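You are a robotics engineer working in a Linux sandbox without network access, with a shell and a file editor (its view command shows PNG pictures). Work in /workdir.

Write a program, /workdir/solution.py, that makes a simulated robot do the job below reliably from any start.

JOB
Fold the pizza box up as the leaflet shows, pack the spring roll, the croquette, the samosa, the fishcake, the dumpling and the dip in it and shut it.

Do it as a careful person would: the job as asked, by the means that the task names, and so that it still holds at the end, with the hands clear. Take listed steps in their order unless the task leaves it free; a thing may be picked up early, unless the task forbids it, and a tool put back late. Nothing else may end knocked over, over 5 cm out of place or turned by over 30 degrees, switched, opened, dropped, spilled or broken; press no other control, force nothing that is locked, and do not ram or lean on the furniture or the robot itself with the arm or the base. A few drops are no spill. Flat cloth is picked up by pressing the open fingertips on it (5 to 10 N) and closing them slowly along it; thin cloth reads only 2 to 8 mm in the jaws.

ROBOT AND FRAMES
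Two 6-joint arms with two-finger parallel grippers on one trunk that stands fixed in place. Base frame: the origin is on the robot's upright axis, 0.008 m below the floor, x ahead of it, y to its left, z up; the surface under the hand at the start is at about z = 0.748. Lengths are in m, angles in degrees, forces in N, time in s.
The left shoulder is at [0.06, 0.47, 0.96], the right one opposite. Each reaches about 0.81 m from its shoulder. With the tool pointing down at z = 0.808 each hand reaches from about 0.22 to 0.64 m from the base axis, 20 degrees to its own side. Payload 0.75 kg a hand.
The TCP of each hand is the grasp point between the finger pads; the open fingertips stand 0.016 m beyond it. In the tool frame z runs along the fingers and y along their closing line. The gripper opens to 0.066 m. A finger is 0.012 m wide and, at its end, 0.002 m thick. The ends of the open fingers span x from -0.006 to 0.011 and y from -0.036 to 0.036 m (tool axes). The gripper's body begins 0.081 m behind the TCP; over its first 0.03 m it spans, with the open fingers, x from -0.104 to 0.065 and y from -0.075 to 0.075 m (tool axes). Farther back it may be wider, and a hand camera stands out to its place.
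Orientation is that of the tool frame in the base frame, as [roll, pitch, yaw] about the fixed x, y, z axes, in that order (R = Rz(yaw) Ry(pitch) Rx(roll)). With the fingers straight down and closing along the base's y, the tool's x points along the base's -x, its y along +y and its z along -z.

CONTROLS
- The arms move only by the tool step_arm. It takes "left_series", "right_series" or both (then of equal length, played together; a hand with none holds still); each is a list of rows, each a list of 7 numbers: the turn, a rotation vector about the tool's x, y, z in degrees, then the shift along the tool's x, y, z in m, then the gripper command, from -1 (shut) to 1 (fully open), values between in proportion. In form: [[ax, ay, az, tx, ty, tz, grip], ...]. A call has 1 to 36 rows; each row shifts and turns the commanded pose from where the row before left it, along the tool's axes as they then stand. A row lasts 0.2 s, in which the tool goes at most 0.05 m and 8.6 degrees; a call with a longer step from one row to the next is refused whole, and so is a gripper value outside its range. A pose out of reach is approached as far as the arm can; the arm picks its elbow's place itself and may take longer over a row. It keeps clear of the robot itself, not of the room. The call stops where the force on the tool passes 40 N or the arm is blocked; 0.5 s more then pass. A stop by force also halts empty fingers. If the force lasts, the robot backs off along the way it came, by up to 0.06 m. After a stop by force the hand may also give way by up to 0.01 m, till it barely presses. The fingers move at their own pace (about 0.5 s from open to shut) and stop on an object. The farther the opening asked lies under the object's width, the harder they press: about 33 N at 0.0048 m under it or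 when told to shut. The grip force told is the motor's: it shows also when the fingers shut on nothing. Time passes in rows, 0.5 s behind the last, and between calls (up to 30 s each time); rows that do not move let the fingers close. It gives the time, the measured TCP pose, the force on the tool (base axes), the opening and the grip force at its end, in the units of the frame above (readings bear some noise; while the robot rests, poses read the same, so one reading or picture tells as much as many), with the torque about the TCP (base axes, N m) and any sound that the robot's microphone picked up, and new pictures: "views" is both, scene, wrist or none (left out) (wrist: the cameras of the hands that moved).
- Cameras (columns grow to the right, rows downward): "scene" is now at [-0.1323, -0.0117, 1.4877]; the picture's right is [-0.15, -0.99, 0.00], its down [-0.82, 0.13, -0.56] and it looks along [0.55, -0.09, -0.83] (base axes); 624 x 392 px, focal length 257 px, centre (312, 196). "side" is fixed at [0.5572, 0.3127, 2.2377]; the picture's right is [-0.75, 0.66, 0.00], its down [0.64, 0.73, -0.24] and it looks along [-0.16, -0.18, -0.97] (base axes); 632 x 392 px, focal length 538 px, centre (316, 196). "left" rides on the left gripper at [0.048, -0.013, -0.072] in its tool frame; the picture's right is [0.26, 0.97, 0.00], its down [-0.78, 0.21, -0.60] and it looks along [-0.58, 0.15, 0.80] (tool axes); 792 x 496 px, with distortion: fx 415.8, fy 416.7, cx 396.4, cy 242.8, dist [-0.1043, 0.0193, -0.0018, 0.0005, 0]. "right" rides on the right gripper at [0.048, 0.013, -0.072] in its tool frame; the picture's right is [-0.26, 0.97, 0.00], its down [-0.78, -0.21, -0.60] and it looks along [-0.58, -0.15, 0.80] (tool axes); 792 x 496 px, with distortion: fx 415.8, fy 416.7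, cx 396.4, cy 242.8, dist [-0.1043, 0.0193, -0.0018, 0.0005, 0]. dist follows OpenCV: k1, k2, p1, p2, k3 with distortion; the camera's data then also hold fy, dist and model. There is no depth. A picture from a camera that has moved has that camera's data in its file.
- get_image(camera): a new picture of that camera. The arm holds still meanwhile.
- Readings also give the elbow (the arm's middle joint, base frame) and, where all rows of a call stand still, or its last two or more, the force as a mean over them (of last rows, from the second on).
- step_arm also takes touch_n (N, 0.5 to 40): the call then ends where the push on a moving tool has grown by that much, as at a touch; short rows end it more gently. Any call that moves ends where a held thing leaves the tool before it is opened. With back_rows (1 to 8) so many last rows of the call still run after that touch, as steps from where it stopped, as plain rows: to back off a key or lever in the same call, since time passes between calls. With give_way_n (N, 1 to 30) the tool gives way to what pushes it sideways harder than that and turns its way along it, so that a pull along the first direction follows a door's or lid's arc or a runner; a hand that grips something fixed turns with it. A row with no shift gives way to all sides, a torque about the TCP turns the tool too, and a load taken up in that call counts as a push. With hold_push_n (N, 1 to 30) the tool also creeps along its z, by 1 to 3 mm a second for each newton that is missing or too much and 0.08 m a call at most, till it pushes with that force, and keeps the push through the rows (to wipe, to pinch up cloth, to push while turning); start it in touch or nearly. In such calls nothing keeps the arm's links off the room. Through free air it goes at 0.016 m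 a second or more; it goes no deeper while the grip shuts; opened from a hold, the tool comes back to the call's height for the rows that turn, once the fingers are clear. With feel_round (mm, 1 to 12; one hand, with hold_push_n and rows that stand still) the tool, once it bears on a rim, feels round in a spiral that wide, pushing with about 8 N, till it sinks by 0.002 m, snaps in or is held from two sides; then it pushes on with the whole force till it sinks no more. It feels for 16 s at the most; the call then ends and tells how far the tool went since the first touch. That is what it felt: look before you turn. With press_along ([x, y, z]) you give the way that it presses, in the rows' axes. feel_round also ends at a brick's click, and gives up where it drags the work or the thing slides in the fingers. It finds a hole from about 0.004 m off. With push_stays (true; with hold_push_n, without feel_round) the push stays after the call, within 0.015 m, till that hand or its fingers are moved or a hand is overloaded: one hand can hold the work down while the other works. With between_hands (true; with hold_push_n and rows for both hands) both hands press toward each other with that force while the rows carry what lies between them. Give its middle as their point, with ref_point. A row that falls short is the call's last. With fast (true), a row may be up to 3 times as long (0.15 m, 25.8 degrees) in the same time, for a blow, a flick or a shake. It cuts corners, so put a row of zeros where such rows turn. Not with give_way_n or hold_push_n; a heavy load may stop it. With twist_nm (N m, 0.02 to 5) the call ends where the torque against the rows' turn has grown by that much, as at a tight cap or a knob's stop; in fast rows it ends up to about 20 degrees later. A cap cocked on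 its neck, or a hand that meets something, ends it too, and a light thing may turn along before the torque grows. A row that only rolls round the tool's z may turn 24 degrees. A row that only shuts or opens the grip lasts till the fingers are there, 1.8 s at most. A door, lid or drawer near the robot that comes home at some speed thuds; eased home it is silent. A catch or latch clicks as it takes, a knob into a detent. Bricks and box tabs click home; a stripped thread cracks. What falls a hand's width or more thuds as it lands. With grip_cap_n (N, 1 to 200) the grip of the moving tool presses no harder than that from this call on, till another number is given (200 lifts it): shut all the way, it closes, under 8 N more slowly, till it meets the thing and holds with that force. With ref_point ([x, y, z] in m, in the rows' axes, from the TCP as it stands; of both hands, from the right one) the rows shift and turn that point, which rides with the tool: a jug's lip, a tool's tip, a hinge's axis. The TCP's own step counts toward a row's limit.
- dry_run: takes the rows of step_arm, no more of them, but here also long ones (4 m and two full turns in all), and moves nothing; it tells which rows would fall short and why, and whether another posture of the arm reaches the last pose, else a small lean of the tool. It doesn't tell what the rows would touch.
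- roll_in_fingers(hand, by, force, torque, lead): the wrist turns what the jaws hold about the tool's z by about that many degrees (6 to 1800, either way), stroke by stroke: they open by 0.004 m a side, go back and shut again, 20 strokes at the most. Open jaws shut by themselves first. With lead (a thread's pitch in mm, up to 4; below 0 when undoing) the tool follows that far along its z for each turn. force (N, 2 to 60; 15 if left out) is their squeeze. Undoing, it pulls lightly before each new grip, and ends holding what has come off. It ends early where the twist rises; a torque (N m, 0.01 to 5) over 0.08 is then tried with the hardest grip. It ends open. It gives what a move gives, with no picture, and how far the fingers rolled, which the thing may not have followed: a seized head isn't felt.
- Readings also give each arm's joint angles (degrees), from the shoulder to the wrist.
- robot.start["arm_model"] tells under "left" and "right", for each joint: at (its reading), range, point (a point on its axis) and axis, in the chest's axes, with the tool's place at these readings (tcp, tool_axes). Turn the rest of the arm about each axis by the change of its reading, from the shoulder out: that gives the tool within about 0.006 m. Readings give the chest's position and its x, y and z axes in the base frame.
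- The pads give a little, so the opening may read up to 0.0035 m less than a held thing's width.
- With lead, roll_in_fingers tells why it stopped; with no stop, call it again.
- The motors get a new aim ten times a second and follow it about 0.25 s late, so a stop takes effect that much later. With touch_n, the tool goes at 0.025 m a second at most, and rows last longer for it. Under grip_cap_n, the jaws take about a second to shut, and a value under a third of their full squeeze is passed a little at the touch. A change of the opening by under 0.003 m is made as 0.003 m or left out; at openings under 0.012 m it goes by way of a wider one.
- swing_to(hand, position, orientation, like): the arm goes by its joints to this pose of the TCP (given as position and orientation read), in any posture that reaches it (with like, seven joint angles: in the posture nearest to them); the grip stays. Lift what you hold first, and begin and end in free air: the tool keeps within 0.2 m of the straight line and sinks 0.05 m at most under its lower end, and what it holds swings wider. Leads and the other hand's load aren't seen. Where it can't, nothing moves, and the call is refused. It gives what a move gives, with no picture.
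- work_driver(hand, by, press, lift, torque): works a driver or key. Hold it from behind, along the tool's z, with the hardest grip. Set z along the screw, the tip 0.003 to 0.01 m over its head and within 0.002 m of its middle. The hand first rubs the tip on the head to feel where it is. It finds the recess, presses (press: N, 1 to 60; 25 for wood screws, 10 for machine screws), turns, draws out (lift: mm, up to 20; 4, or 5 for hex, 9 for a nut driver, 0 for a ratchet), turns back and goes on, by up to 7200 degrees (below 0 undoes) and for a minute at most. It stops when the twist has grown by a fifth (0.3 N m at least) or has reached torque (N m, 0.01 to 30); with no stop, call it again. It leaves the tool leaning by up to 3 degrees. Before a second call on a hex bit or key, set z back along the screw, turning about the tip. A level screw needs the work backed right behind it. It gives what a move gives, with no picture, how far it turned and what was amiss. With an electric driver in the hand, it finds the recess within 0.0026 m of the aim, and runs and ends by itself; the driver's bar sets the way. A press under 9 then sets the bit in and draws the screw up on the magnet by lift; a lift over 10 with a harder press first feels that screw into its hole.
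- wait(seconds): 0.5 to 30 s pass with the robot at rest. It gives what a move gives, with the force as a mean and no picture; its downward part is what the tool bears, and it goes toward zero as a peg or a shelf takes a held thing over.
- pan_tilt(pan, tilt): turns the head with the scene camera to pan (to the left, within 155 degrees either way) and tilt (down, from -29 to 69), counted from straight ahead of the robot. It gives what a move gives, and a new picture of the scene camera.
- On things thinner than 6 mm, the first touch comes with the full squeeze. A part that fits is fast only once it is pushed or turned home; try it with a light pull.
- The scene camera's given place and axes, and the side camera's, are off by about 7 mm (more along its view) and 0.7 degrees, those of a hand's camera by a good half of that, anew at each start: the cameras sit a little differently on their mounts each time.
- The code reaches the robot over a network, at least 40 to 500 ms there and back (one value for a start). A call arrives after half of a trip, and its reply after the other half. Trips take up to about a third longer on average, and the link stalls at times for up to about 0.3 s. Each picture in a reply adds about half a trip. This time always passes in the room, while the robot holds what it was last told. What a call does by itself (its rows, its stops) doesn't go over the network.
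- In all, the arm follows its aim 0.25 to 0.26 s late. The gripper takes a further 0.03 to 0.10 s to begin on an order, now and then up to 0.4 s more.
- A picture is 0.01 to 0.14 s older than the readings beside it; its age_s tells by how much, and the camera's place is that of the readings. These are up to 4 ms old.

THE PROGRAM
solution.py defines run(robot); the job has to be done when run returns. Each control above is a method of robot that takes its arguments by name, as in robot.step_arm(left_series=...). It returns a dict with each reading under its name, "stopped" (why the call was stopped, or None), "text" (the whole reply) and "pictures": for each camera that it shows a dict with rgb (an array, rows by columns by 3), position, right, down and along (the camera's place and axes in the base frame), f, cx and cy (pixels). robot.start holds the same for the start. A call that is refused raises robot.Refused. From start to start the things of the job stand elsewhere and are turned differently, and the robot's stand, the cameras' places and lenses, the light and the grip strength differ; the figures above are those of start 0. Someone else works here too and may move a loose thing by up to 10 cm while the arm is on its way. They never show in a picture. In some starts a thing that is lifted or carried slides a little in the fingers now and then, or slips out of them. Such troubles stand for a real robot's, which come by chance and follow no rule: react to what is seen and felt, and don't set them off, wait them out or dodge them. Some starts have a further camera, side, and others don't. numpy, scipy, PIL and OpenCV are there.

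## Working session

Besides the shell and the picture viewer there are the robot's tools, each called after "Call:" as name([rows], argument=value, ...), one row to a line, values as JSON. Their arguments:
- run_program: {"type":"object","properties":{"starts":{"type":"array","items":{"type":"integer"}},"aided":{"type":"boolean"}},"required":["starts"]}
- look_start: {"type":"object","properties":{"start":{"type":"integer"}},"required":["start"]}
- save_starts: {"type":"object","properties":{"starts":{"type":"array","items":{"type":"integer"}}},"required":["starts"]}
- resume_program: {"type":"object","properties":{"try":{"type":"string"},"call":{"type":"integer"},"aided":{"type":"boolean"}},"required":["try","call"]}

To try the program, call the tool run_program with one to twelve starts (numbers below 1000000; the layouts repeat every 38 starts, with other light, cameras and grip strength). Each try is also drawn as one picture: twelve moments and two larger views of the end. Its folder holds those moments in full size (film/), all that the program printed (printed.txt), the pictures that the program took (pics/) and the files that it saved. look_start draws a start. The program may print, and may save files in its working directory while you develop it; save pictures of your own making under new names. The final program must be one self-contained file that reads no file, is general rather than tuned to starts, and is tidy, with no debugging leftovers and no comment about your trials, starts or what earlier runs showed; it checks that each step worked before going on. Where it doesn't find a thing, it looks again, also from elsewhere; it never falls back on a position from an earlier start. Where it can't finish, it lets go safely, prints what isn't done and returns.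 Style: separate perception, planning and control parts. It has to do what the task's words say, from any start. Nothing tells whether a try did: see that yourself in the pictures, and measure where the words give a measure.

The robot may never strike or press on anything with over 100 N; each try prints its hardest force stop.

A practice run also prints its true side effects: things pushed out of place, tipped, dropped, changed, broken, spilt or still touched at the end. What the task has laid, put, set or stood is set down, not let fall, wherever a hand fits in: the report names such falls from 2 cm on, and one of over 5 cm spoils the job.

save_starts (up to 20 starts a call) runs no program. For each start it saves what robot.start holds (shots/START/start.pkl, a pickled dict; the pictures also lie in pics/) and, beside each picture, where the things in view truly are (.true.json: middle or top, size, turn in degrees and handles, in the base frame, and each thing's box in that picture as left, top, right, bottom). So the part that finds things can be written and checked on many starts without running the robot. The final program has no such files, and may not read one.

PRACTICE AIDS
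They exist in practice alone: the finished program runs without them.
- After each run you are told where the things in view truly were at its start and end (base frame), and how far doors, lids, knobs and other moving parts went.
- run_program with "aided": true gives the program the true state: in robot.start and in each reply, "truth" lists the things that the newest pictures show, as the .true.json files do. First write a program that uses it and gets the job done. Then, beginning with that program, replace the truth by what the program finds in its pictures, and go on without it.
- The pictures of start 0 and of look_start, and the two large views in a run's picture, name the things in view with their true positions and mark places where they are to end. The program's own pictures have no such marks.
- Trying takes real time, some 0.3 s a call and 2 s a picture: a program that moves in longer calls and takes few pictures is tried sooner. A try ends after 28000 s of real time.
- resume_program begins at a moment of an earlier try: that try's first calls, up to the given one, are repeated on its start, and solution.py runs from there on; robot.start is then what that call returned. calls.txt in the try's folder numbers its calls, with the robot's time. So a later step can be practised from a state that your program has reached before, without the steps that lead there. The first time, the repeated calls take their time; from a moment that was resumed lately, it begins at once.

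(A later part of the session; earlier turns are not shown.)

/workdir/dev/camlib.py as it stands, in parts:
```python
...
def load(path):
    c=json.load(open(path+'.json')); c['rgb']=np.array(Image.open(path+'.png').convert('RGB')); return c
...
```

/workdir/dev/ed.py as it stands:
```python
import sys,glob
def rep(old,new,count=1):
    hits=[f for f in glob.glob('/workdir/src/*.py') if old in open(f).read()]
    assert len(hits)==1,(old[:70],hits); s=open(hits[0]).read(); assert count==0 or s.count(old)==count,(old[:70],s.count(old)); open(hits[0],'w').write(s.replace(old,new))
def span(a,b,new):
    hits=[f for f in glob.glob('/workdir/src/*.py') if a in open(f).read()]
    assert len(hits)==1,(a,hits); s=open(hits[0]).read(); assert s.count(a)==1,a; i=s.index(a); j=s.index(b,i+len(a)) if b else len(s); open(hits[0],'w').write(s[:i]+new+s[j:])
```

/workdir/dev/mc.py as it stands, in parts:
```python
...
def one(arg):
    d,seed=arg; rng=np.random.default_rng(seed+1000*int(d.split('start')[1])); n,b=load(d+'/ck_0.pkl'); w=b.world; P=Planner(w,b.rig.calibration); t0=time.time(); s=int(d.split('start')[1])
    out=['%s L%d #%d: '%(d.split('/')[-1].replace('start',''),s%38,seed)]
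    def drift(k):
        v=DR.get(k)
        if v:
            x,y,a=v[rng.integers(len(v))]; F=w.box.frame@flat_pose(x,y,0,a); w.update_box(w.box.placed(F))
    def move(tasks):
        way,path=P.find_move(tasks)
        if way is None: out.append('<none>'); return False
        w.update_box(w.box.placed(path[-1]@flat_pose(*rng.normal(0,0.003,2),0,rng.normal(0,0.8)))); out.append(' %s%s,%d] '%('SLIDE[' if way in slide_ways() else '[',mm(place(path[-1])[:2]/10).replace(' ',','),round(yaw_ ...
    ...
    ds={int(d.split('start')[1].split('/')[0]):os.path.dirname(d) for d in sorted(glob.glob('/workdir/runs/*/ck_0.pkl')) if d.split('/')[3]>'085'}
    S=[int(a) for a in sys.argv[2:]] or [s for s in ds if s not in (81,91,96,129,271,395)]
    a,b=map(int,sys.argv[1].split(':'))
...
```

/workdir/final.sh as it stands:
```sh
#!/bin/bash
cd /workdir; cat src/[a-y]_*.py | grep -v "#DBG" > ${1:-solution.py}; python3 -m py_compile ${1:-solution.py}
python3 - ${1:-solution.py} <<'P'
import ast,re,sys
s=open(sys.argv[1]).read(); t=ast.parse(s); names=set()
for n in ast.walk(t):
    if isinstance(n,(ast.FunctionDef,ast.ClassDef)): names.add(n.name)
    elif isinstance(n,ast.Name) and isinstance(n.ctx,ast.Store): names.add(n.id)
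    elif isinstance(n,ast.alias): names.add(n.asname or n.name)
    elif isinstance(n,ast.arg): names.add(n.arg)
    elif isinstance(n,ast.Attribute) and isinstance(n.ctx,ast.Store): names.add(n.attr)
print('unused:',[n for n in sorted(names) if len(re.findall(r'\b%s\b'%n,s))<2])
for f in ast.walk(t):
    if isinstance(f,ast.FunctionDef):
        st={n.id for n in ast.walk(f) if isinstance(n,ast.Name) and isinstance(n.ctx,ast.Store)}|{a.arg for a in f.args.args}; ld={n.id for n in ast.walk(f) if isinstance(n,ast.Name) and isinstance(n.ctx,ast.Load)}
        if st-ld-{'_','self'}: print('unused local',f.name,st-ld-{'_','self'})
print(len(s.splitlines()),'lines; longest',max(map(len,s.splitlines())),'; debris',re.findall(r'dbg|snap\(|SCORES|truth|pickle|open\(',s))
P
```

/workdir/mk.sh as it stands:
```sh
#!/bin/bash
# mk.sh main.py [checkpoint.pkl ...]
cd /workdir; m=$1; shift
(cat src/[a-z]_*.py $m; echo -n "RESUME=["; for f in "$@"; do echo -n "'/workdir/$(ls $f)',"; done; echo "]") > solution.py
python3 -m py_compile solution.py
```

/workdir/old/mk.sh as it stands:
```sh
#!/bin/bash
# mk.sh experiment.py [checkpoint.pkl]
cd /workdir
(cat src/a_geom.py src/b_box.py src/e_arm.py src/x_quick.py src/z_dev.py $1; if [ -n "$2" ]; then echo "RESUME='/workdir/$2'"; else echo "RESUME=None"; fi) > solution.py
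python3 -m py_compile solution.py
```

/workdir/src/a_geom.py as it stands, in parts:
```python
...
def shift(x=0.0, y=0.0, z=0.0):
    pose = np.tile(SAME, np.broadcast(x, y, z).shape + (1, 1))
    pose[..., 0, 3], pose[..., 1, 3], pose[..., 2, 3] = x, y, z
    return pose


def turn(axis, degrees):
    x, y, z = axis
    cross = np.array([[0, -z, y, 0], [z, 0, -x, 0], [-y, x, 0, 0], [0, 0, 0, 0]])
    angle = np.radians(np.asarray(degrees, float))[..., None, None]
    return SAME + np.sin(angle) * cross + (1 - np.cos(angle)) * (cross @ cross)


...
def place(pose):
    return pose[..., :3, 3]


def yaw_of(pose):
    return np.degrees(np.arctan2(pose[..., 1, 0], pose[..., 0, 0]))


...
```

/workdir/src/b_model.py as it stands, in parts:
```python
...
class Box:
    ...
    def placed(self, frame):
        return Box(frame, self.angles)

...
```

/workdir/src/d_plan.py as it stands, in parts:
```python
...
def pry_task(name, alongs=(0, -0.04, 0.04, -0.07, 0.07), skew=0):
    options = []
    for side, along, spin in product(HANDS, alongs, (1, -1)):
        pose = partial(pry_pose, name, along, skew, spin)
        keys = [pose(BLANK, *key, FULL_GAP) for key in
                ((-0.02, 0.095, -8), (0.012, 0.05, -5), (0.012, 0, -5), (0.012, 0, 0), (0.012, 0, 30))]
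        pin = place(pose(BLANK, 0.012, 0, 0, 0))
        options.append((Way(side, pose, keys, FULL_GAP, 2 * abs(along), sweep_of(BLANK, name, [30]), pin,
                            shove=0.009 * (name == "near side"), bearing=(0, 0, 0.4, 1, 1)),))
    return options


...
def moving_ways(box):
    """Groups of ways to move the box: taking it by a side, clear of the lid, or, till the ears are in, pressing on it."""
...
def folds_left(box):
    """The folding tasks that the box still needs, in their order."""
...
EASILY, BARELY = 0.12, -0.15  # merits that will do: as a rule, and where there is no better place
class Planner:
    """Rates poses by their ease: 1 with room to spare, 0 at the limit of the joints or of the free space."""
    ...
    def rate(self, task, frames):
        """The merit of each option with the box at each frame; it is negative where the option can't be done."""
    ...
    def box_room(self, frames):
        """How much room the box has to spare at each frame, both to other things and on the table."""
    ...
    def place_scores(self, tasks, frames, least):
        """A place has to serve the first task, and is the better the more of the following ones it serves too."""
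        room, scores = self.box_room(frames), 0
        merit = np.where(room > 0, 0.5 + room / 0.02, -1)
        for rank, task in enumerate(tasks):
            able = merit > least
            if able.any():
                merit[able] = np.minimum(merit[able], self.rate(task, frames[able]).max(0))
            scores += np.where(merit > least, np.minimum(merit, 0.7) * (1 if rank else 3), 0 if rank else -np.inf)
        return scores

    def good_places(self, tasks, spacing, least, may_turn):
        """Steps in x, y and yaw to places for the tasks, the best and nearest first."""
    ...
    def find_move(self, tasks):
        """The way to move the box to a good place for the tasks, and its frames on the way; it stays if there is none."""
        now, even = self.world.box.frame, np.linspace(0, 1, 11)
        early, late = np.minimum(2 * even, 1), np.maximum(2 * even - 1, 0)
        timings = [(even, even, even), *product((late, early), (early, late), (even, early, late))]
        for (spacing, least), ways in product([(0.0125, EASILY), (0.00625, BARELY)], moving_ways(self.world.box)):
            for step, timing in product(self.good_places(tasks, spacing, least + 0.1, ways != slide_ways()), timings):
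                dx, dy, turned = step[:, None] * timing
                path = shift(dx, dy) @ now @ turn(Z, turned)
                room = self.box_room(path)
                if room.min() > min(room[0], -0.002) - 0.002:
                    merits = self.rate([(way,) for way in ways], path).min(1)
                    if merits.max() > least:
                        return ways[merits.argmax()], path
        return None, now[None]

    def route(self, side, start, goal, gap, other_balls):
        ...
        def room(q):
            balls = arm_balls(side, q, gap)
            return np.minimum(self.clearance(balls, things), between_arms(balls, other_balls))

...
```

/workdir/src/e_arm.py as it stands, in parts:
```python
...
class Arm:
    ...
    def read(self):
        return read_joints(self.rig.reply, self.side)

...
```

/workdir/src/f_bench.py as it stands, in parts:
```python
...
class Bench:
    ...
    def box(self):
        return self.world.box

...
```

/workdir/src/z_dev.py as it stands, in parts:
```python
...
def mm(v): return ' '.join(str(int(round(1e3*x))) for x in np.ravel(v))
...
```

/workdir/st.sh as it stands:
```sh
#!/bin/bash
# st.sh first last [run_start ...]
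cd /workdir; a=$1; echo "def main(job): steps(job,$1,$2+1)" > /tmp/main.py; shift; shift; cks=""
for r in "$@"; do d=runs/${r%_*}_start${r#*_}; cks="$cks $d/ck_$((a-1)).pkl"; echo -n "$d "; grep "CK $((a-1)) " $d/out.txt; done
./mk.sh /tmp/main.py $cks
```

```bash
cd /workdir && python3 - <<'E'
exec(open('dev/ed.py').read())
rep('(0.012, 0, -5), (0.012, 0, 0)','(0.012, 0.004, -5), (0.012, 0, 0)')
rep('merit = np.where(room > 0, 0.5 + room / 0.02, -1)','merit = np.where(room > 0, 0.5 + room / 0.02, 0.1 + room / 0.04)')
rep('if room.min() > min(room[0], -0.002) - 0.002:','if room.min() > min(room[0], room[-1], -0.002) - 0.002:')
s=open('dev/mc.py').read()
s=s.replace("d,seed=arg;","d,seed=arg; h=(None,0.729,0.750,0.738)[seed%4];").replace("    out=['%s L%d","    if h:\n        T=shift(z=h-w.table_height); w.box=w.box.placed(T@w.box.frame); w.board=T@w.board; w.leaflet=T@w.leaflet; w.foods={k:T@v for k,v in w.foods.items()}\n    out=['%s L%d")
s=s.replace("    S=[int(a) for a in sys.argv[2:]] or [s for s in ds if s not in (81,91,96,129,271,395)]","""    U={}
    for s,d in ds.items():
        F=load(d+'/ck_0.pkl')[1].box.frame; k=next((k for k in U if k[0]==s%38 and np.hypot(k[1]-F[0,3],k[2]-F[1,3])<0.02),(s%38,F[0,3],F[1,3])); U[k]=s
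    S=[int(a) for a in sys.argv[2:]] or [s for s in U.values() if s not in (81,91,96,129,271,395)]""")
open('dev/mc.py','w').write(s)
E
OMP_NUM_THREADS=1 timeout 570 python3 dev/mc.py 0:4 419 413
```

```text
102_419 L1 #0:  SLIDE[29,29,15] fr SLIDE[28,27,9] rrpppo [37,37,12] n0 [33,27,28] r1<none><none> FAIL p 34s
101_413 L33 #0: frrrppppo [41,22,-8] nrrrrpppoo [39,24,0] eeeeRLwwf [33,7,-8] {rrr>lrrr}C 12s
102_419 L1 #1:  SLIDE[29,29,15] frrrrpppo [37,45,-12] n1 [34,49,-24] rrrr [36,49,-24] p1 [36,49,-24] p0o [36,36,0] e0ee [35,32,8] e [35,30,0] R [39,24,8] Lwwf [34,20,-12] {lllr>lr>lr}C 64s
101_413 L33 #1: frrppoo [41,22,-8] nrrpppo [39,24,0] eeeeRLwwf [33,6,-8] {rrrrrr}C 12s
102_419 L1 #2:  SLIDE[29,29,15] frppoo [37,30,8] n1r [37,30,8] r0 [37,30,8] p0 SLIDE[37,30,8] p-1 [37,30,8] p-1o [34,30,0] e1e [38,30,8] ee [35,30,0] R [39,22,8] Lwwf [34,19,-8] {lllr>lr>lr}C 63s
101_413 L33 #2: frrrpppo [41,24,-8] nrrpppoo [39,24,0] eeeeRLwwf [34,7,-8] {rrrrrr}C 14s
102_419 L1 #3:  SLIDE[29,29,15] frppppoo [37,37,8] n1 SLIDE[38,37,6] r0 SLIDE[38,37,7] p0 [37,37,8] p-1 SLIDE[38,36,8] p0oo [36,36,0] e0e [38,30,8] ee [35,30,0] R [39,24,8] Lwwf [35,19,0] {lllr>lr>lr}C1 83s
101_413 L33 #3: frrppppoon1r1 [43,24,-8] rppo [39,24,0] eeeeRLwwf [33,7,-8] {rrrrrr}C 11s
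```

```bash
cd /workdir && OMP_NUM_THREADS=1 python3 - <<'E'
exec(open('/workdir/dev/lib.py').read())
w,cal=load('/tmp/mc_419_0.pkl'); P=Planner(w,cal); now=w.box.frame; print(mm(place(now)),yaw_of(now),P.box_room(now[None]))
S=P.good_places([pry_task('near side'),*folds_left(w.box)],0.00625,BARELY+0.1,True); print(len(S))
even=np.linspace(0,1,11); early,late=np.minimum(2*even,1),np.maximum(2*even-1,0); timings=[(even,even,even),*product((late,early),(early,late),(even,early,late))]
ways=moving_ways(w.box)[0]
for step in S[:12]:
    r=[]
    for t in timings:
        dx,dy,tu=step[:,None]*t; path=shift(dx,dy)@now@turn(Z,tu); r.append((round(P.box_room(path).min()*1e3),round(P.rate([(x,) for x in ways],path).min(1).max(),2)))
    print(mm(place(path[-1])[:2]),round(yaw_of(path[-1])),max(r))
E
(OMP_NUM_THREADS=1 python3 dev/mc.py 1:3 > /tmp/mc.txt 2>&1 &)
```

```text
331 273 737 27.19986110526093 [0.002]
25
394 425 0 (-7, np.float64(-1.36))
387 375 4 (-2, np.float64(-0.92))
394 412 0 (-7, np.float64(-1.35))
375 462 -12 (-7, np.float64(-0.0))
400 425 0 (-10, np.float64(-1.64))
400 412 0 (-7, np.float64(-1.63))
375 475 -12 (-14, np.float64(-0.0))
381 300 8 (-2, np.float64(-0.29))
381 312 8 (0, np.float64(-0.29))
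381 325 8 (0, np.float64(-0.3))
381 337 8 (-1, np.float64(-0.3))
369 475 -16 (-9, np.float64(0.52))
```

```bash
cd /workdir && python3 - <<'E'
exec(open('dev/ed.py').read())
rep('''        """The way to move the box to a good place for the tasks, and its frames on the way; it stays if there is none."""
        now, even = self.world.box.frame, np.linspace(0, 1, 11)
''','''        """The way to move the box to a good place for the tasks, or else part of the way there, and its frames as it goes."""
        now, even = self.world.box.frame, np.linspace(0, 1, 11)
        best_way, best_path = None, now[None]
''')
rep('''                    merits = self.rate([(way,) for way in ways], path).min(1)
                    if merits.max() > least:
                        return ways[merits.argmax()], path
        return None, now[None]
''','''                    merits = np.minimum.accumulate(self.rate([(way,) for way in ways], path), axis=1)
                    reached = np.sum(merits.max(0) > least)
                    if reached > len(best_path):
                        best_way, best_path = ways[merits[:, reached - 1].argmax()], path[:reached]
                    if reached == len(path):
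                        return best_way, best_path
        return best_way, best_path
''')
E
sleep 560; cat /tmp/mc.txt | cut -c5-170
```

```text
418 L0 #1: frrppoo [40,41,-40] nrrr1p1 [40,41,-40] ppo [36,24,0] eeeeR [34,16,-8] Lwwf [34,6,-8] {rrrrrr}C 12s
343 L1 #1: frrppppoo [35,44,-32] nrppo [36,25,0] eeeeR [31,19,-8] Lwwf [31,7,-8] {rrr>lrrr}C 8s
419 L1 #1:  SLIDE[29,29,15] frrrrpppo [37,45,-12] n1 [34,49,-24] rrrr [36,49,-24] p1 [36,49,-24] p0o [36,36,0] e0ee [35,32,8] e [35,30,0] R [39,24,8] Lwwf [34,20,-12]
420 L2 #1: nrppo [39,27,-8] frrppoeeee [41,24,-8] RLwwf [39,11,8] {lr>lr>lrr>lr}C 9s
421 L3 #1: nrrppppo [36,26,0] frrrrppoee [40,22,0] eeRLwwf [35,6,0] {rrrrrr}C 15s
422 L4 #1: frppo [44,25,-8] nrrppo [39,22,0] eeeeRLwwf [35,6,0] {rrrrrr}C 14s
43 L5 #1: nrppo [36,26,0] frrrrppooeeee [40,22,0] RLwwf [38,6,8] {rrrrrr}C 10s
423 L5 #1: frrppoo [43,29,0] nrrrrpppo [39,27,-8] eeeeR [40,22,0] Lwwf [33,12,-8] {lr>lr>lrrr}C 13s
424 L6 #1: frppoonrrppppoo [39,26,-8] eeeeR [40,22,0] Lwwf [36,12,0] {rr>lr>llrr}C 14s
425 L7 #1: frppo [43,26,0] nrrpp1o [38,24,0] eeee [36,27,0] R [40,22,0] Lwwf [31,17,-8] {r>lr>lr>lrll}C 14s
426 L8 #1: nrrrppo [39,29,-8] frrrpppoo [40,22,0] eeeeRLwwf [39,4,16] {rrrrrr}C 13s
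313 L9 #1: frrppo [41,39,-32] nrrrrppoo [38,20,0] eeeeRLwwf [35,6,-8] {rrrrrr}C 9s
314 L10 #1: frrrpp [38,47,-32] onrrppppoo [38,29,-8] e1ee [38,29,0] e [38,29,-8] R [33,16,-8] Lwwf [36,14,8] {lllr>lr>lr}C 13s
353 L11 #1: nrpppo [39,27,-8] frppoe1eee [40,22,0] RLwwf [34,6,0] {rrrrrr}C 12s
316 L12 #1: nrppppo [38,26,-8] frpppoeeee [38,27,0] R [40,22,0] Lwwf [38,15,0] {lr>llr>llr}C 13s
51 L13 #1:  SLIDE[31,26,5] frrrppoo [43,27,0] nrpp SLIDE[43,27,0] po [39,26,-8] eeeeR1 [40,22,0] Lwwf [36,14,8] {r>lr>lr>lllr}C 34s
317 L13 #1:  SLIDE[36,31,5] frppo [41,32,8] nrrppoo [38,29,-8] eeeeR [40,22,0] Lwwf [34,17,0] {r>lr>lr>llll}C 19s
52 L14 #1: fr SLIDE[29,22,3] r SLIDE[40,21,-1] r0 SLIDE[40,21,-1] r0pppo [43,22,0] nrppo [38,31,-8] eeee [39,27,-8] R [40,22,0] Lwwf [34,16,0] {lllr>llr}C 16s
204 L14 #1: frrppo [44,25,-16] nrr [41,24,-8] ppoeeee [39,25,0] RLwwf [38,11,0] {lr>llrrr}C 16s
318 L14 #1: nrrpppoo [38,29,-8] frrrppooeeee [38,29,-8] R [40,22,0] Lwwf [35,19,-8] {lllr>llr}C 12s
15 L15 #1: nrrrrppp SLIDE[58,21,-19] p [50,16,48] ofrrppo [50,22,-48] eee [50,19,-8] e [50,19,-40] R [49,16,0] Lwwf [44,9,-16] {lllrrr}C 14s
53 L15 #1: frrrppppoo [41,32,8] nrrrppppo [40,22,0] eeeeRLwwf [33,6,-8] {rrrrrr}C 10s
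358 L16 #1: frpppo [41,35,-32] nrpp1 [41,35,-32] po [38,20,0] eeeeRLwwf [35,6,0] {rrrrrr}C 12s
359 L17 #1: f1rpppoo [40,21,-8] nrrpp1oe [40,22,0] eeeRLwwf [35,6,0] {rrrrrr}C 12s
18 L18 #1:  SLIDE[38,15,5] frpppo [43,29,0] nrpp SLIDE[43,29,-1] po [39,25,0] eeeeRLwwf [33,9,-16] {rrr>lrrr}C 32s
360 L18 #1:  SLIDE[35,27,5] frrrpppo [41,32,8] nrrppo [36,26,0] eeee [35,30,0] R1 [43,20,8] Lwwf [38,15,0] {r>llr>llll}C 11s
361 L19 #1: f1rrrppppo [41,22,-8] nrrpppoe [39,21,0] eeeRLwwf [35,6,0] {r>lrrrrr}C 15s
324 L20 #1:  SLIDE[29,29,-12] frrppo [40,49,-24] nrrppo [39,39,-8] e0e1e1e1 [36,30,-4] R [40,22,0] Lwwf [35,19,-8] {lllr>lr>lr}C 28s
325 L21 #1: frr SLIDE[35,10,-11] ppoo [44,11,8] nrrrrp [41,24,0] pppoe1eeeRLwwf [35,6,0] {rrrrrr}C 10s
402 L22 #1: nrr SLIDE[48,24,-10] ppo [39,27,-8] f1rrppppooeeee [40,22,0] RLwwf [38,11,-8] {lr>lr>lrrr}C 10s
403 L23 #1: nrppoo [39,29,-8] frrrpppo [41,22,-8] eeeeRLwwf [39,5,-8] {rrr>lrrr}C 12s
404 L24 #1: nrppo [39,27,-8] frrrppoeeee [40,22,0] RLwwf [35,6,0] {r>lrrrrr}C 12s
329 L25 #1:  SLIDE[30,25,-7] frrppo [41,35,-24] nrppppo [40,31,-16] eee [38,21,0] eRLwwf [33,14,-8] {llr>lrrr}C 13s
406 L26 #1: nrrrppo [38,19,0] frppppooeeeeRLwwf [35,6,0] {rrrrrr}C 7s
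331 L27 #1: frrppo [34,44,-32] nrr1p1 [35,47,-40] ppo [34,24,8] ee [35,34,-8] e [33,34,0] e [36,29,0] R [38,25,8] Lwwf [35,12,-8] {rr>lr>lrrr}C 17s
408 L28 #1: nrppp [40,14,8] oofrrppoe [40,22,0] eeeRLwwf [38,5,-8] {rrrrrr}C 11s
409 L29 #1: nrrrrppo [39,29,-8] frrrrpppooeeeeR1 [40,22,0] Lwwf [38,5,0] {r>lrrrrr}C 16s
410 L30 #1: frppppoo [36,12,32] nrppppoe [39,24,8] eeeRLwwf [35,6,0] {rrrrrr}C 9s
411 L31 #1: nrppo [36,26,0] frrpppoo [39,22,0] eeeeRLwwf [41,1,0] {rrrrrr}C 15s
412 L32 #1: frr SLIDE[38,10,12] rppppo [43,17,0] nrp1 SLIDE[43,17,0] ppooe [39,22,0] eeeRLwwf [35,6,0] {rrrrrr}C 33s
413 L33 #1: frrppoo [41,22,-8] nrrpppo [39,24,0] eeeeRLwwf [33,6,-8] {rrrrrr}C 11s
414 L34 #1: frpppo [41,24,0] nrppo [39,22,0] eeeeRLwwf [35,6,0] {rrrrrr}C 11s
415 L35 #1: frrrpppo [41,22,-8] nrppoe [40,22,0] eeeRLwwf [35,6,0] {rrrrrr}C 13s
416 L36 #1: nrrrpppo [38,20,8] frrrrppoee [39,19,0] eeRLwwf [35,6,0] {rrrrrr}C 19s
379 L37 #1:  SLIDE[35,24,-12] frpppoo [44,26,-8] nrr [44,26,-8] rrpppo [40,25,-8] eeeeRLwwf [33,14,-8] {r>lr>lr>lrrr}C 13s
417 L37 #1: fr SLIDE[39,27,-18] rrpppo [44,27,-8] nrppoo [38,29,-8] e1eeeR1 [40,22,0] Lwwf [38,15,0] {r>llr>llll}C 13s
418 L0 #2: frrppo [39,37,-24] nrppppo [36,24,0] eeeeRLwwf [34,7,0] {rrrrrr}C 7s
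343 L1 #2: fr SLIDE[31,20,7] ppppo [38,40,-16] nr1 [38,40,-16] rp1 [38,40,-16] p [38,40,-16] po [36,25,0] eeeeR [36,21,0] Lwwf [31,7,-8] {rrrrrr}C 15s
419 L1 #2:  SLIDE[29,29,15] frppoo [37,30,8] n1r [37,30,8] r0 [37,30,8] p0 SLIDE[37,30,8] p-1 [37,30,8] p-1o [34,30,0] e1e [38,30,8] ee [35,30,0] R [39,22,8] Lwwf [34
420 L2 #2: nrrppppo [39,29,-8] frrrrp1 [41,25,-8] pppooeeee [41,24,-8] RLwwf [38,6,-8] {rrr>lrrr}C 12s
421 L3 #2: nrrrppppo [39,29,-8] frppooeeeeR1 [39,24,0] Lwwf [35,7,0] {rrrrrr}C 13s
422 L4 #2: frppo [41,22,-8] nrppoe [40,22,0] eeeRLwwf [34,7,0] {rrrrrr}C 15s
43 L5 #2: nrrpppo [36,26,0] frrrrppppooeeeeR [38,24,0] Lwwf [38,6,8] {rrrrrr}C 11s
423 L5 #2: frrppo [40,35,-16] nrppo [39,32,-16] eeee [36,25,0] RLwwf [34,14,0] {lr>lr>lrrr}C 10s
424 L6 #2: frrpponrrppo [39,26,-8] eeeeR [39,24,0] Lwwf [36,12,0] {rr>lr>llrr}C 12s
425 L7 #2: frppppo [40,36,-24] nrppoeee [38,26,0] eR [38,24,0] Lwwf [31,17,-8] {r>lr>lr>lrll}C 11s
426 L8 #2: nrppo [38,27,0] frrrpppoee [39,25,0] eeRLwwf [39,4,16] {rrrrrr}C 14s
313 L9 #2: frrppo [39,22,-8] nrrppooeee [36,21,0] eRLwwf [34,7,-8] {rrrrrr}C 9s
314 L10 #2: frpppo [40,41,-16] nrppo [39,35,-16] eee [35,30,0] eR [38,24,0] Lwwf [36,14,8] {lllrr>lr} [36,14,8] C 11s
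353 L11 #2: nrrpppo [39,29,-8] frrrrp1p1 [39,24,0] ppooeeeeRLwwf [34,7,-8] {rrrrrr}C 12s
316 L12 #2: nrrrppo [35,26,0] frrrppo [35,26,0] eeeeR [38,24,0] Lwwf [38,15,0] {lr>llr>llr}C 12s
51 L13 #2:  SLIDE[31,26,5] frrpppo [39,22,-8] nrrpppoeeee [36,29,0] R [38,24,0] Lwwf [36,14,8] {rr>lr>llll}C 11s
317 L13 #2:  SLIDE[39,40,5] f1rrppon1r1 [40,40,8] rppo [38,29,-8] eeeeR [38,24,0] Lwwf [35,17,0] {r>lr>lr>llll}C 18s
52 L14 #2: frrrpppoo [40,22,-8] nrppoeeee [38,29,-8] R [39,22,-8] Lwwf [34,16,0] {lllrlr}C 12s
204 L14 #2: frrpppponrrppppo [36,25,0] eeeeRLwwf [35,7,-8] {rrlrrr}C 7s
318 L14 #2: nrrpppo [36,30,-8] frp1 [38,29,-8] pppoeeee [38,29,-8] R0 [38,24,0] Lwwf [35,17,-8] {lllr>llr}C 13s
15 L15 #2: nrpppp [51,17,48] oofrrrrppo [51,22,-48] e [51,22,-48] ee [51,21,-8] e [50,19,-40] R0 [49,17,0] Lwwf [44,9,-16] {lllrrr}C 14s
53 L15 #2: frppppo [40,22,0] nrrr [40,22,0] rpppoe [40,22,0] eeeRLwwf [33,7,-8] {rrr>lrrr}C 12s
358 L16 #2: frrrppo [40,22,-8] nrrrrppoe [38,24,0] eeeRLwwf [35,7,0] {rrrrrr}C 9s
359 L17 #2: nrrrrpppo [35,25,0] frrppoeeeeR [38,24,0] Lwwf [34,7,0] {rrrrrr}C 11s
18 L18 #2: nrrp SLIDE[40,16,2] pp1 SLIDE[40,16,3] po [35,25,0] frrrrppoeeeeR [38,24,0] Lwwf [33,9,-16] {rrr>lrrr}C 8s
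360 L18 #2: nr SLIDE[40,26,3] ppo [35,26,0] frrppppoe1eee [35,30,0] R [38,24,0] Lwwf [38,15,0] {r>llr>llll}C 8s
361 L19 #2: frrr SLIDE[40,24,-8] pponrrrppooeeeeRLwwf [34,7,-8] {r>lrr>lrrr}C 3s
324 L20 #2:  SLIDE[29,29,-12] frrppoo [40,35,8] nrrrrpp [40,36,8] ppo [38,30,-8] eeeeR [38,24,0] Lwwf [33,19,-8] {lllr>lrr}C 9s
325 L21 #2: fr SLIDE[33,6,-15] r SLIDE[33,5,-17] ppo [40,22,0] nrr [40,22,0] pp [40,24,0] ppoo [40,24,0] eeeeRLwwf [34,7,0] {rrrrrr}C 19s
402 L22 #2: nrppoo [39,29,-8] frpppoeeee [40,24,0] RLwwf [38,11,-8] {lr>lr>lrrr}C 9s
```

```bash
cd /workdir && sleep 60; pgrep -f mc.py | wc -l; wc -l /tmp/mc.txt; grep -E "FAIL|none" /tmp/mc.txt | cut -c1-200; OMP_NUM_THREADS=1 timeout 400 python3 dev/mc.py 0:1 419 77 | cut -c1-220; ./final.sh /tmp/final.py; cp -r src old/src_103; ./st.sh 0 14
```

```text
3
88 /tmp/mc.txt
102_419 L1 #0:  SLIDE[29,29,15] fr SLIDE[28,27,9] rrpppo [37,37,12] n0 [33,27,28] r1 [38,35,9] p0 SLIDE[38,35,8] p0 SLIDE[38,37,6] p-1oo [36,36,0] e0ee1e [35,30,0] R [39,24,8] Lwwf [35,19,0] {lllr>lr>lr}C 82s
090_77 L1 #0:  SLIDE[29,29,15] frppppo [37,30,8] n1r [37,31,8] p0 SLIDE[37,32,9] p0o [36,32,0] e0e [38,30,8] e1e [35,30,0] R [39,21,8] Lwwf [34,19,-8] {lllr>lr>lr}C 69s
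unused: []
2606 lines; longest 133 ; debris []
```

Call:
run_program(starts=[416,419,427,428,429,430,431,432,434,435,436,438])

```text
start 416: the program ran to its end; ended at 1927 s after 949 calls; force stops 0; side effects: none; picture: runs/103_start416/film.png
truly, at the start (base frame, m): pizza box middle [0.452, 0.051, 0.735], turned 6.0 degrees; spring roll middle [0.288, -0.358, 0.755], turned -96.0 degrees; pizza box inside top [0.452, 0.052, 0.736], turned 6.0 degrees; croquette middle [0.348, -0.409, 0.756], turned -105.0 degrees; samosa middle [0.377, -0.326, 0.753], turned -90.0 degrees; fishcake middle [0.426, -0.427, 0.752], turned -100.0 degrees; dumpling middle [0.455, -0.345, 0.756], turned -108.0 degrees; dip middle [0.518, -0.397, 0.759], turned -85.0 degrees; pizza box left side middle [0.326, 0.037, 0.735], turned to 0.0 degrees (shut 90.0, open 0.0); pizza box left front ear middle [0.341, -0.095, 0.735], turned to -0.0 degrees (shut 90.0, open 0.0); pizza box front wall middle [0.467, -0.081, 0.735], turned to -0.0 degrees (shut 90.0, open 0.0); chopping board middle [0.404, -0.377, 0.738], turned -100.0 degrees; pizza box wall top middle [0.47, -0.109, 0.735], turned to -0.0 degrees (shut 90.0, open 0.0); pizza box left back ear middle [0.311, 0.168, 0.735], turned to 0.0 degrees (shut 90.0, open 0.0); pizza box inner wall middle [0.473, -0.138, 0.735], turned to 0.0 degrees (shut 90.0, open 0.0); pizza box back wall middle [0.438, 0.182, 0.735], turned to -0.0 degrees (shut 90.0, open 0.0)
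truly, at the end (base frame, m): pizza box middle [0.354, 0.067, 0.735], turned 0.0 degrees; spring roll middle [0.302, 0.104, 0.748], turned -88.0 degrees; croquette middle [0.407, 0.088, 0.749], turned 92.0 degrees; samosa middle [0.356, 0.129, 0.746], turned -22.0 degrees; fishcake middle [0.355, 0.065, 0.745], turned -71.0 degrees; dumpling middle [0.392, 0.013, 0.749], turned -79.0 degrees; dip middle [0.318, 0.022, 0.752], turned -85.0 degrees; chopping board middle [0.404, -0.377, 0.738], turned -100.0 degrees; pizza box left back ear middle [0.282, 0.17, 0.76], turned to 91.0 degrees (shut 90.0, open 0.0); pizza box back wall middle [0.355, 0.174, 0.76], turned to 89.0 degrees (shut 90.0, open 0.0); pizza box right back ear middle [0.428, 0.17, 0.76], turned to 89.6 degrees (shut 90.0, open 0.0)
truly, parts that move: pizza box left side turns from 90 (shut) to 0 (open) degrees: 0 at the start, -0.1 to 136.8 on the way, 89.5 at the end; pizza box left front ear turns from 90 (shut) to 0 (open) degrees: -0 at the start, -3.4 to 158 on the way, 89.6 at the end; pizza box front wall turns from 90 (shut) to 0 (open) degrees: -0 at the start, -0.4 to 91.4 on the way, 89.4 at the end; pizza box wall top turns from 90 (shut) to 0 (open) degrees: -0 at the start, -0.1 to 98.3 on the way, 89.7 at the end; pizza box left back ear turns from 90 (shut) to 0 (open) degrees: 0 at the start, -3.1 to 157.9 on the way, 91 at the end; pizza box inner wall turns from 90 (shut) to 0 (open) degrees: 0 at the start, 0 to 108.9 on the way, 89.5 at the end; pizza box back wall turns from 90 (shut) to 0 (open) degrees: -0 at the start, -10.7 to 90.6 on the way, 89 at the end; pizza box right side turns from 90 (shut) to 0 (open) degrees: 0 at the start, -0.1 to 140.1 on the way, 90.1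 at the end

start 419: the program ran to its end; ended at 1340 s after 571 calls; force stops 0; side effects: none; picture: runs/103_start419/film.png
truly, at the start (base frame, m): pizza box middle [0.318, 0.288, 0.735], turned 16.0 degrees; spring roll middle [0.436, 0.022, 0.756], turned -150.0 degrees; pizza box inside top [0.318, 0.289, 0.737], turned 16.0 degrees; croquette middle [0.43, -0.057, 0.757], turned -159.0 degrees; samosa middle [0.513, -0.032, 0.754], turned -144.0 degrees; fishcake middle [0.461, -0.131, 0.753], turned -154.0 degrees; dumpling middle [0.544, -0.107, 0.757], turned -162.0 degrees; dip middle [0.538, -0.188, 0.759], turned -139.0 degrees; pizza box front wall middle [0.354, 0.16, 0.735], turned to -0.0 degrees (shut 90.0, open 0.0); pizza box wall top middle [0.361, 0.133, 0.735], turned to -0.0 degrees (shut 90.0, open 0.0); pizza box inner wall middle [0.369, 0.105, 0.735], turned to 0.0 degrees (shut 90.0, open 0.0); pizza box right front ear middle [0.476, 0.194, 0.735], turned to -0.0 degrees (shut 90.0, open 0.0); pizza box left front ear middle [0.231, 0.126, 0.735], turned to -0.0 degrees (shut 90.0, open 0.0); pizza box right side middle [0.44, 0.322, 0.735], turned to 0.0 degrees (shut 90.0, open 0.0); pizza box left side middle [0.196, 0.253, 0.735], turned to 0.0 degrees (shut 90.0, open 0.0); pizza box leaflet middle [0.604, 0.368, 0.866], turned -90.0 degrees
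truly, at the end (base frame, m): pizza box middle [0.359, 0.477, 0.735], turned -14.0 degrees; spring roll middle [0.436, 0.022, 0.756], turned -150.0 degrees; pizza box inside top [0.359, 0.479, 0.737], turned -14.0 degrees; croquette middle [0.43, -0.057, 0.757], turned -159.0 degrees; samosa middle [0.513, -0.032, 0.754], turned -144.0 degrees; fishcake middle [0.461, -0.131, 0.753], turned -154.0 degrees; dumpling middle [0.544, -0.107, 0.757], turned -162.0 degrees; dip middle [0.538, -0.188, 0.759], turned -139.0 degrees; pizza box left side middle [0.258, 0.503, 0.761], turned to 83.2 degrees (shut 90.0, open 0.0); pizza box left front ear middle [0.224, 0.375, 0.761], turned to -0.8 degrees (shut 90.0, open 0.0); pizza box front wall middle [0.326, 0.349, 0.735], turned to 0.0 degrees (shut 90.0, open 0.0); pizza box wall top middle [0.319, 0.321, 0.735], turned to 0.5 degrees (shut 90.0, open 0.0); pizza box right side middle [0.46, 0.451, 0.761], turned to 83.2 degrees (shut 90.0, open 0.0); pizza box right front ear middle [0.428, 0.323, 0.761], turned to -0.9 degrees (shut 90.0, open 0.0); pizza box inner wall middle [0.312, 0.294, 0.736], turned to 1.3 degrees (shut 90.0, open 0.0); pizza box left back ear middle [0.29, 0.631, 0.761], turned to -0.9 degrees (shut 90.0, open 0.0)
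truly, parts that move: pizza box front wall turns from 90 (shut) to 0 (open) degrees: -0 at the start, -0 to 0.8 on the way, 0 at the end; pizza box wall top turns from 90 (shut) to 0 (open) degrees: -0 at the start, -0 to 0.5 on the way, 0.5 at the end; pizza box inner wall turns from 90 (shut) to 0 (open) degrees: 0 at the start, 0 to 1.3 on the way, 1.3 at the end; pizza box right front ear turns from 90 (shut) to 0 (open) degrees: -0 at the start, -9.3 to -0 on the way, -0.9 at the end; pizza box left front ear turns from 90 (shut) to 0 (open) degrees: -0 at the start, -8.8 to 42.4 on the way, -0.8 at the end; pizza box right side turns from 90 (shut) to 0 (open) degrees: 0 at the start, -0.1 to 140.4 on the way, 83.2 at the end; pizza box left side turns from 90 (shut) to 0 (open) degrees: 0 at the start, -0.1 to 139.5 on the way, 83.2 at the end; pizza box back wall turns from 90 (shut) to 0 (open) degrees: -0 at the start, -3 to 0.4 on the way, 0 at the end
Trying to fold the ears in: the box could not be brought to a place where the hands can work on it
Trying to fold the ears in: the box could not be brought to a place where the hands can work on it
Trying to fold the ears in: the box could not be brought to a place where the hands can work on it
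Trying to fold the ears in: the box could not be brought to a place where the hands can work on it
Trying to fold the ears in: the box could not be brought to a place where the hands can work on it
Trying to fold the ears in: the box could not be brought to a place where the hands can work on it
Trying to fold the ears in: the box could not be brought to a place where the hands can work on it
Trying to fold the ears in: the box could not be brought to a place where the hands can work on it
Trying to fold the ears in: the box could not be brought to a place where the hands can work on it

start 427: the program ran to its end; ended at 2037 s after 972 calls; force stops 0; side effects: none; picture: runs/103_start427/film.png
truly, at the start (base frame, m): pizza box middle [0.309, 0.082, 0.748], turned 22.0 degrees; spring roll middle [0.504, -0.419, 0.768], turned 37.0 degrees; pizza box inside top [0.308, 0.083, 0.749], turned 22.0 degrees; croquette middle [0.501, -0.34, 0.769], turned 28.0 degrees; samosa middle [0.421, -0.374, 0.767], turned 43.0 degrees; fishcake middle [0.462, -0.27, 0.765], turned 33.0 degrees; dumpling middle [0.382, -0.304, 0.769], turned 25.0 degrees; dip middle [0.378, -0.223, 0.772], turned 48.0 degrees; chopping board middle [0.44, -0.32, 0.751], turned 33.0 degrees; pizza box front wall middle [0.357, -0.041, 0.748], turned to -0.0 degrees (shut 90.0, open 0.0); pizza box left front ear middle [0.239, -0.088, 0.748], turned to -0.0 degrees (shut 90.0, open 0.0); pizza box wall top middle [0.368, -0.068, 0.748], turned to -0.0 degrees (shut 90.0, open 0.0); pizza box left side middle [0.19, 0.035, 0.748], turned to 0.0 degrees (shut 90.0, open 0.0); pizza box inner wall middle [0.378, -0.094, 0.748], turned to 0.0 degrees (shut 90.0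, open 0.0); pizza box right front ear middle [0.476, 0.005, 0.748], turned to -0.0 degrees (shut 90.0, open 0.0); pizza box right side middle [0.427, 0.128, 0.748], turned to 0.0 degrees (shut 90.0, open 0.0)
truly, at the end (base frame, m): pizza box middle [0.342, 0.076, 0.748], turned 0.0 degrees; spring roll middle [0.292, 0.113, 0.761], turned 95.0 degrees; pizza box inside top [0.342, 0.078, 0.749], turned 0.0 degrees; croquette middle [0.392, 0.096, 0.762], turned -94.0 degrees; samosa middle [0.349, 0.142, 0.76], turned -33.0 degrees; fishcake middle [0.339, 0.074, 0.758], turned 31.0 degrees; dip middle [0.302, 0.033, 0.765], turned 48.0 degrees; chopping board middle [0.44, -0.32, 0.751], turned 33.0 degrees; pizza box back wall middle [0.343, 0.183, 0.773], turned to 88.7 degrees (shut 90.0, open 0.0); pizza box right back ear middle [0.416, 0.177, 0.773], turned to 93.8 degrees (shut 90.0, open 0.0); pizza box lid middle [0.342, 0.082, 0.796], turned to 92.7 degrees (shut 90.0, open 0.0)
truly, parts that move: pizza box front wall turns from 90 (shut) to 0 (open) degrees: -0 at the start, -0.4 to 91.4 on the way, 89.4 at the end; pizza box left front ear turns from 90 (shut) to 0 (open) degrees: -0 at the start, -4.3 to 157.6 on the way, 89.6 at the end; pizza box wall top turns from 90 (shut) to 0 (open) degrees: -0 at the start, -0.1 to 98.2 on the way, 89.2 at the end; pizza box left side turns from 90 (shut) to 0 (open) degrees: 0 at the start, -0.1 to 137.4 on the way, 89.6 at the end; pizza box inner wall turns from 90 (shut) to 0 (open) degrees: 0 at the start, 0 to 106.6 on the way, 90 at the end; pizza box right front ear turns from 90 (shut) to 0 (open) degrees: -0 at the start, -8.1 to 159.1 on the way, 89.6 at the end; pizza box right side turns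 from 90 (shut) to 0 (open) degrees: 0 at the start, -0.1 to 139.8 on the way, 89.6 at the end; pizza box back wall turns from 90 (shut) to 0 (open) degrees: -0 at the start, -2.1 to 90.6 on the way, 88.7 at the end

start 428: the program ran to its end; ended at 1800 s after 948 calls; force stops 0; side effects: none; picture: runs/103_start428/film.png
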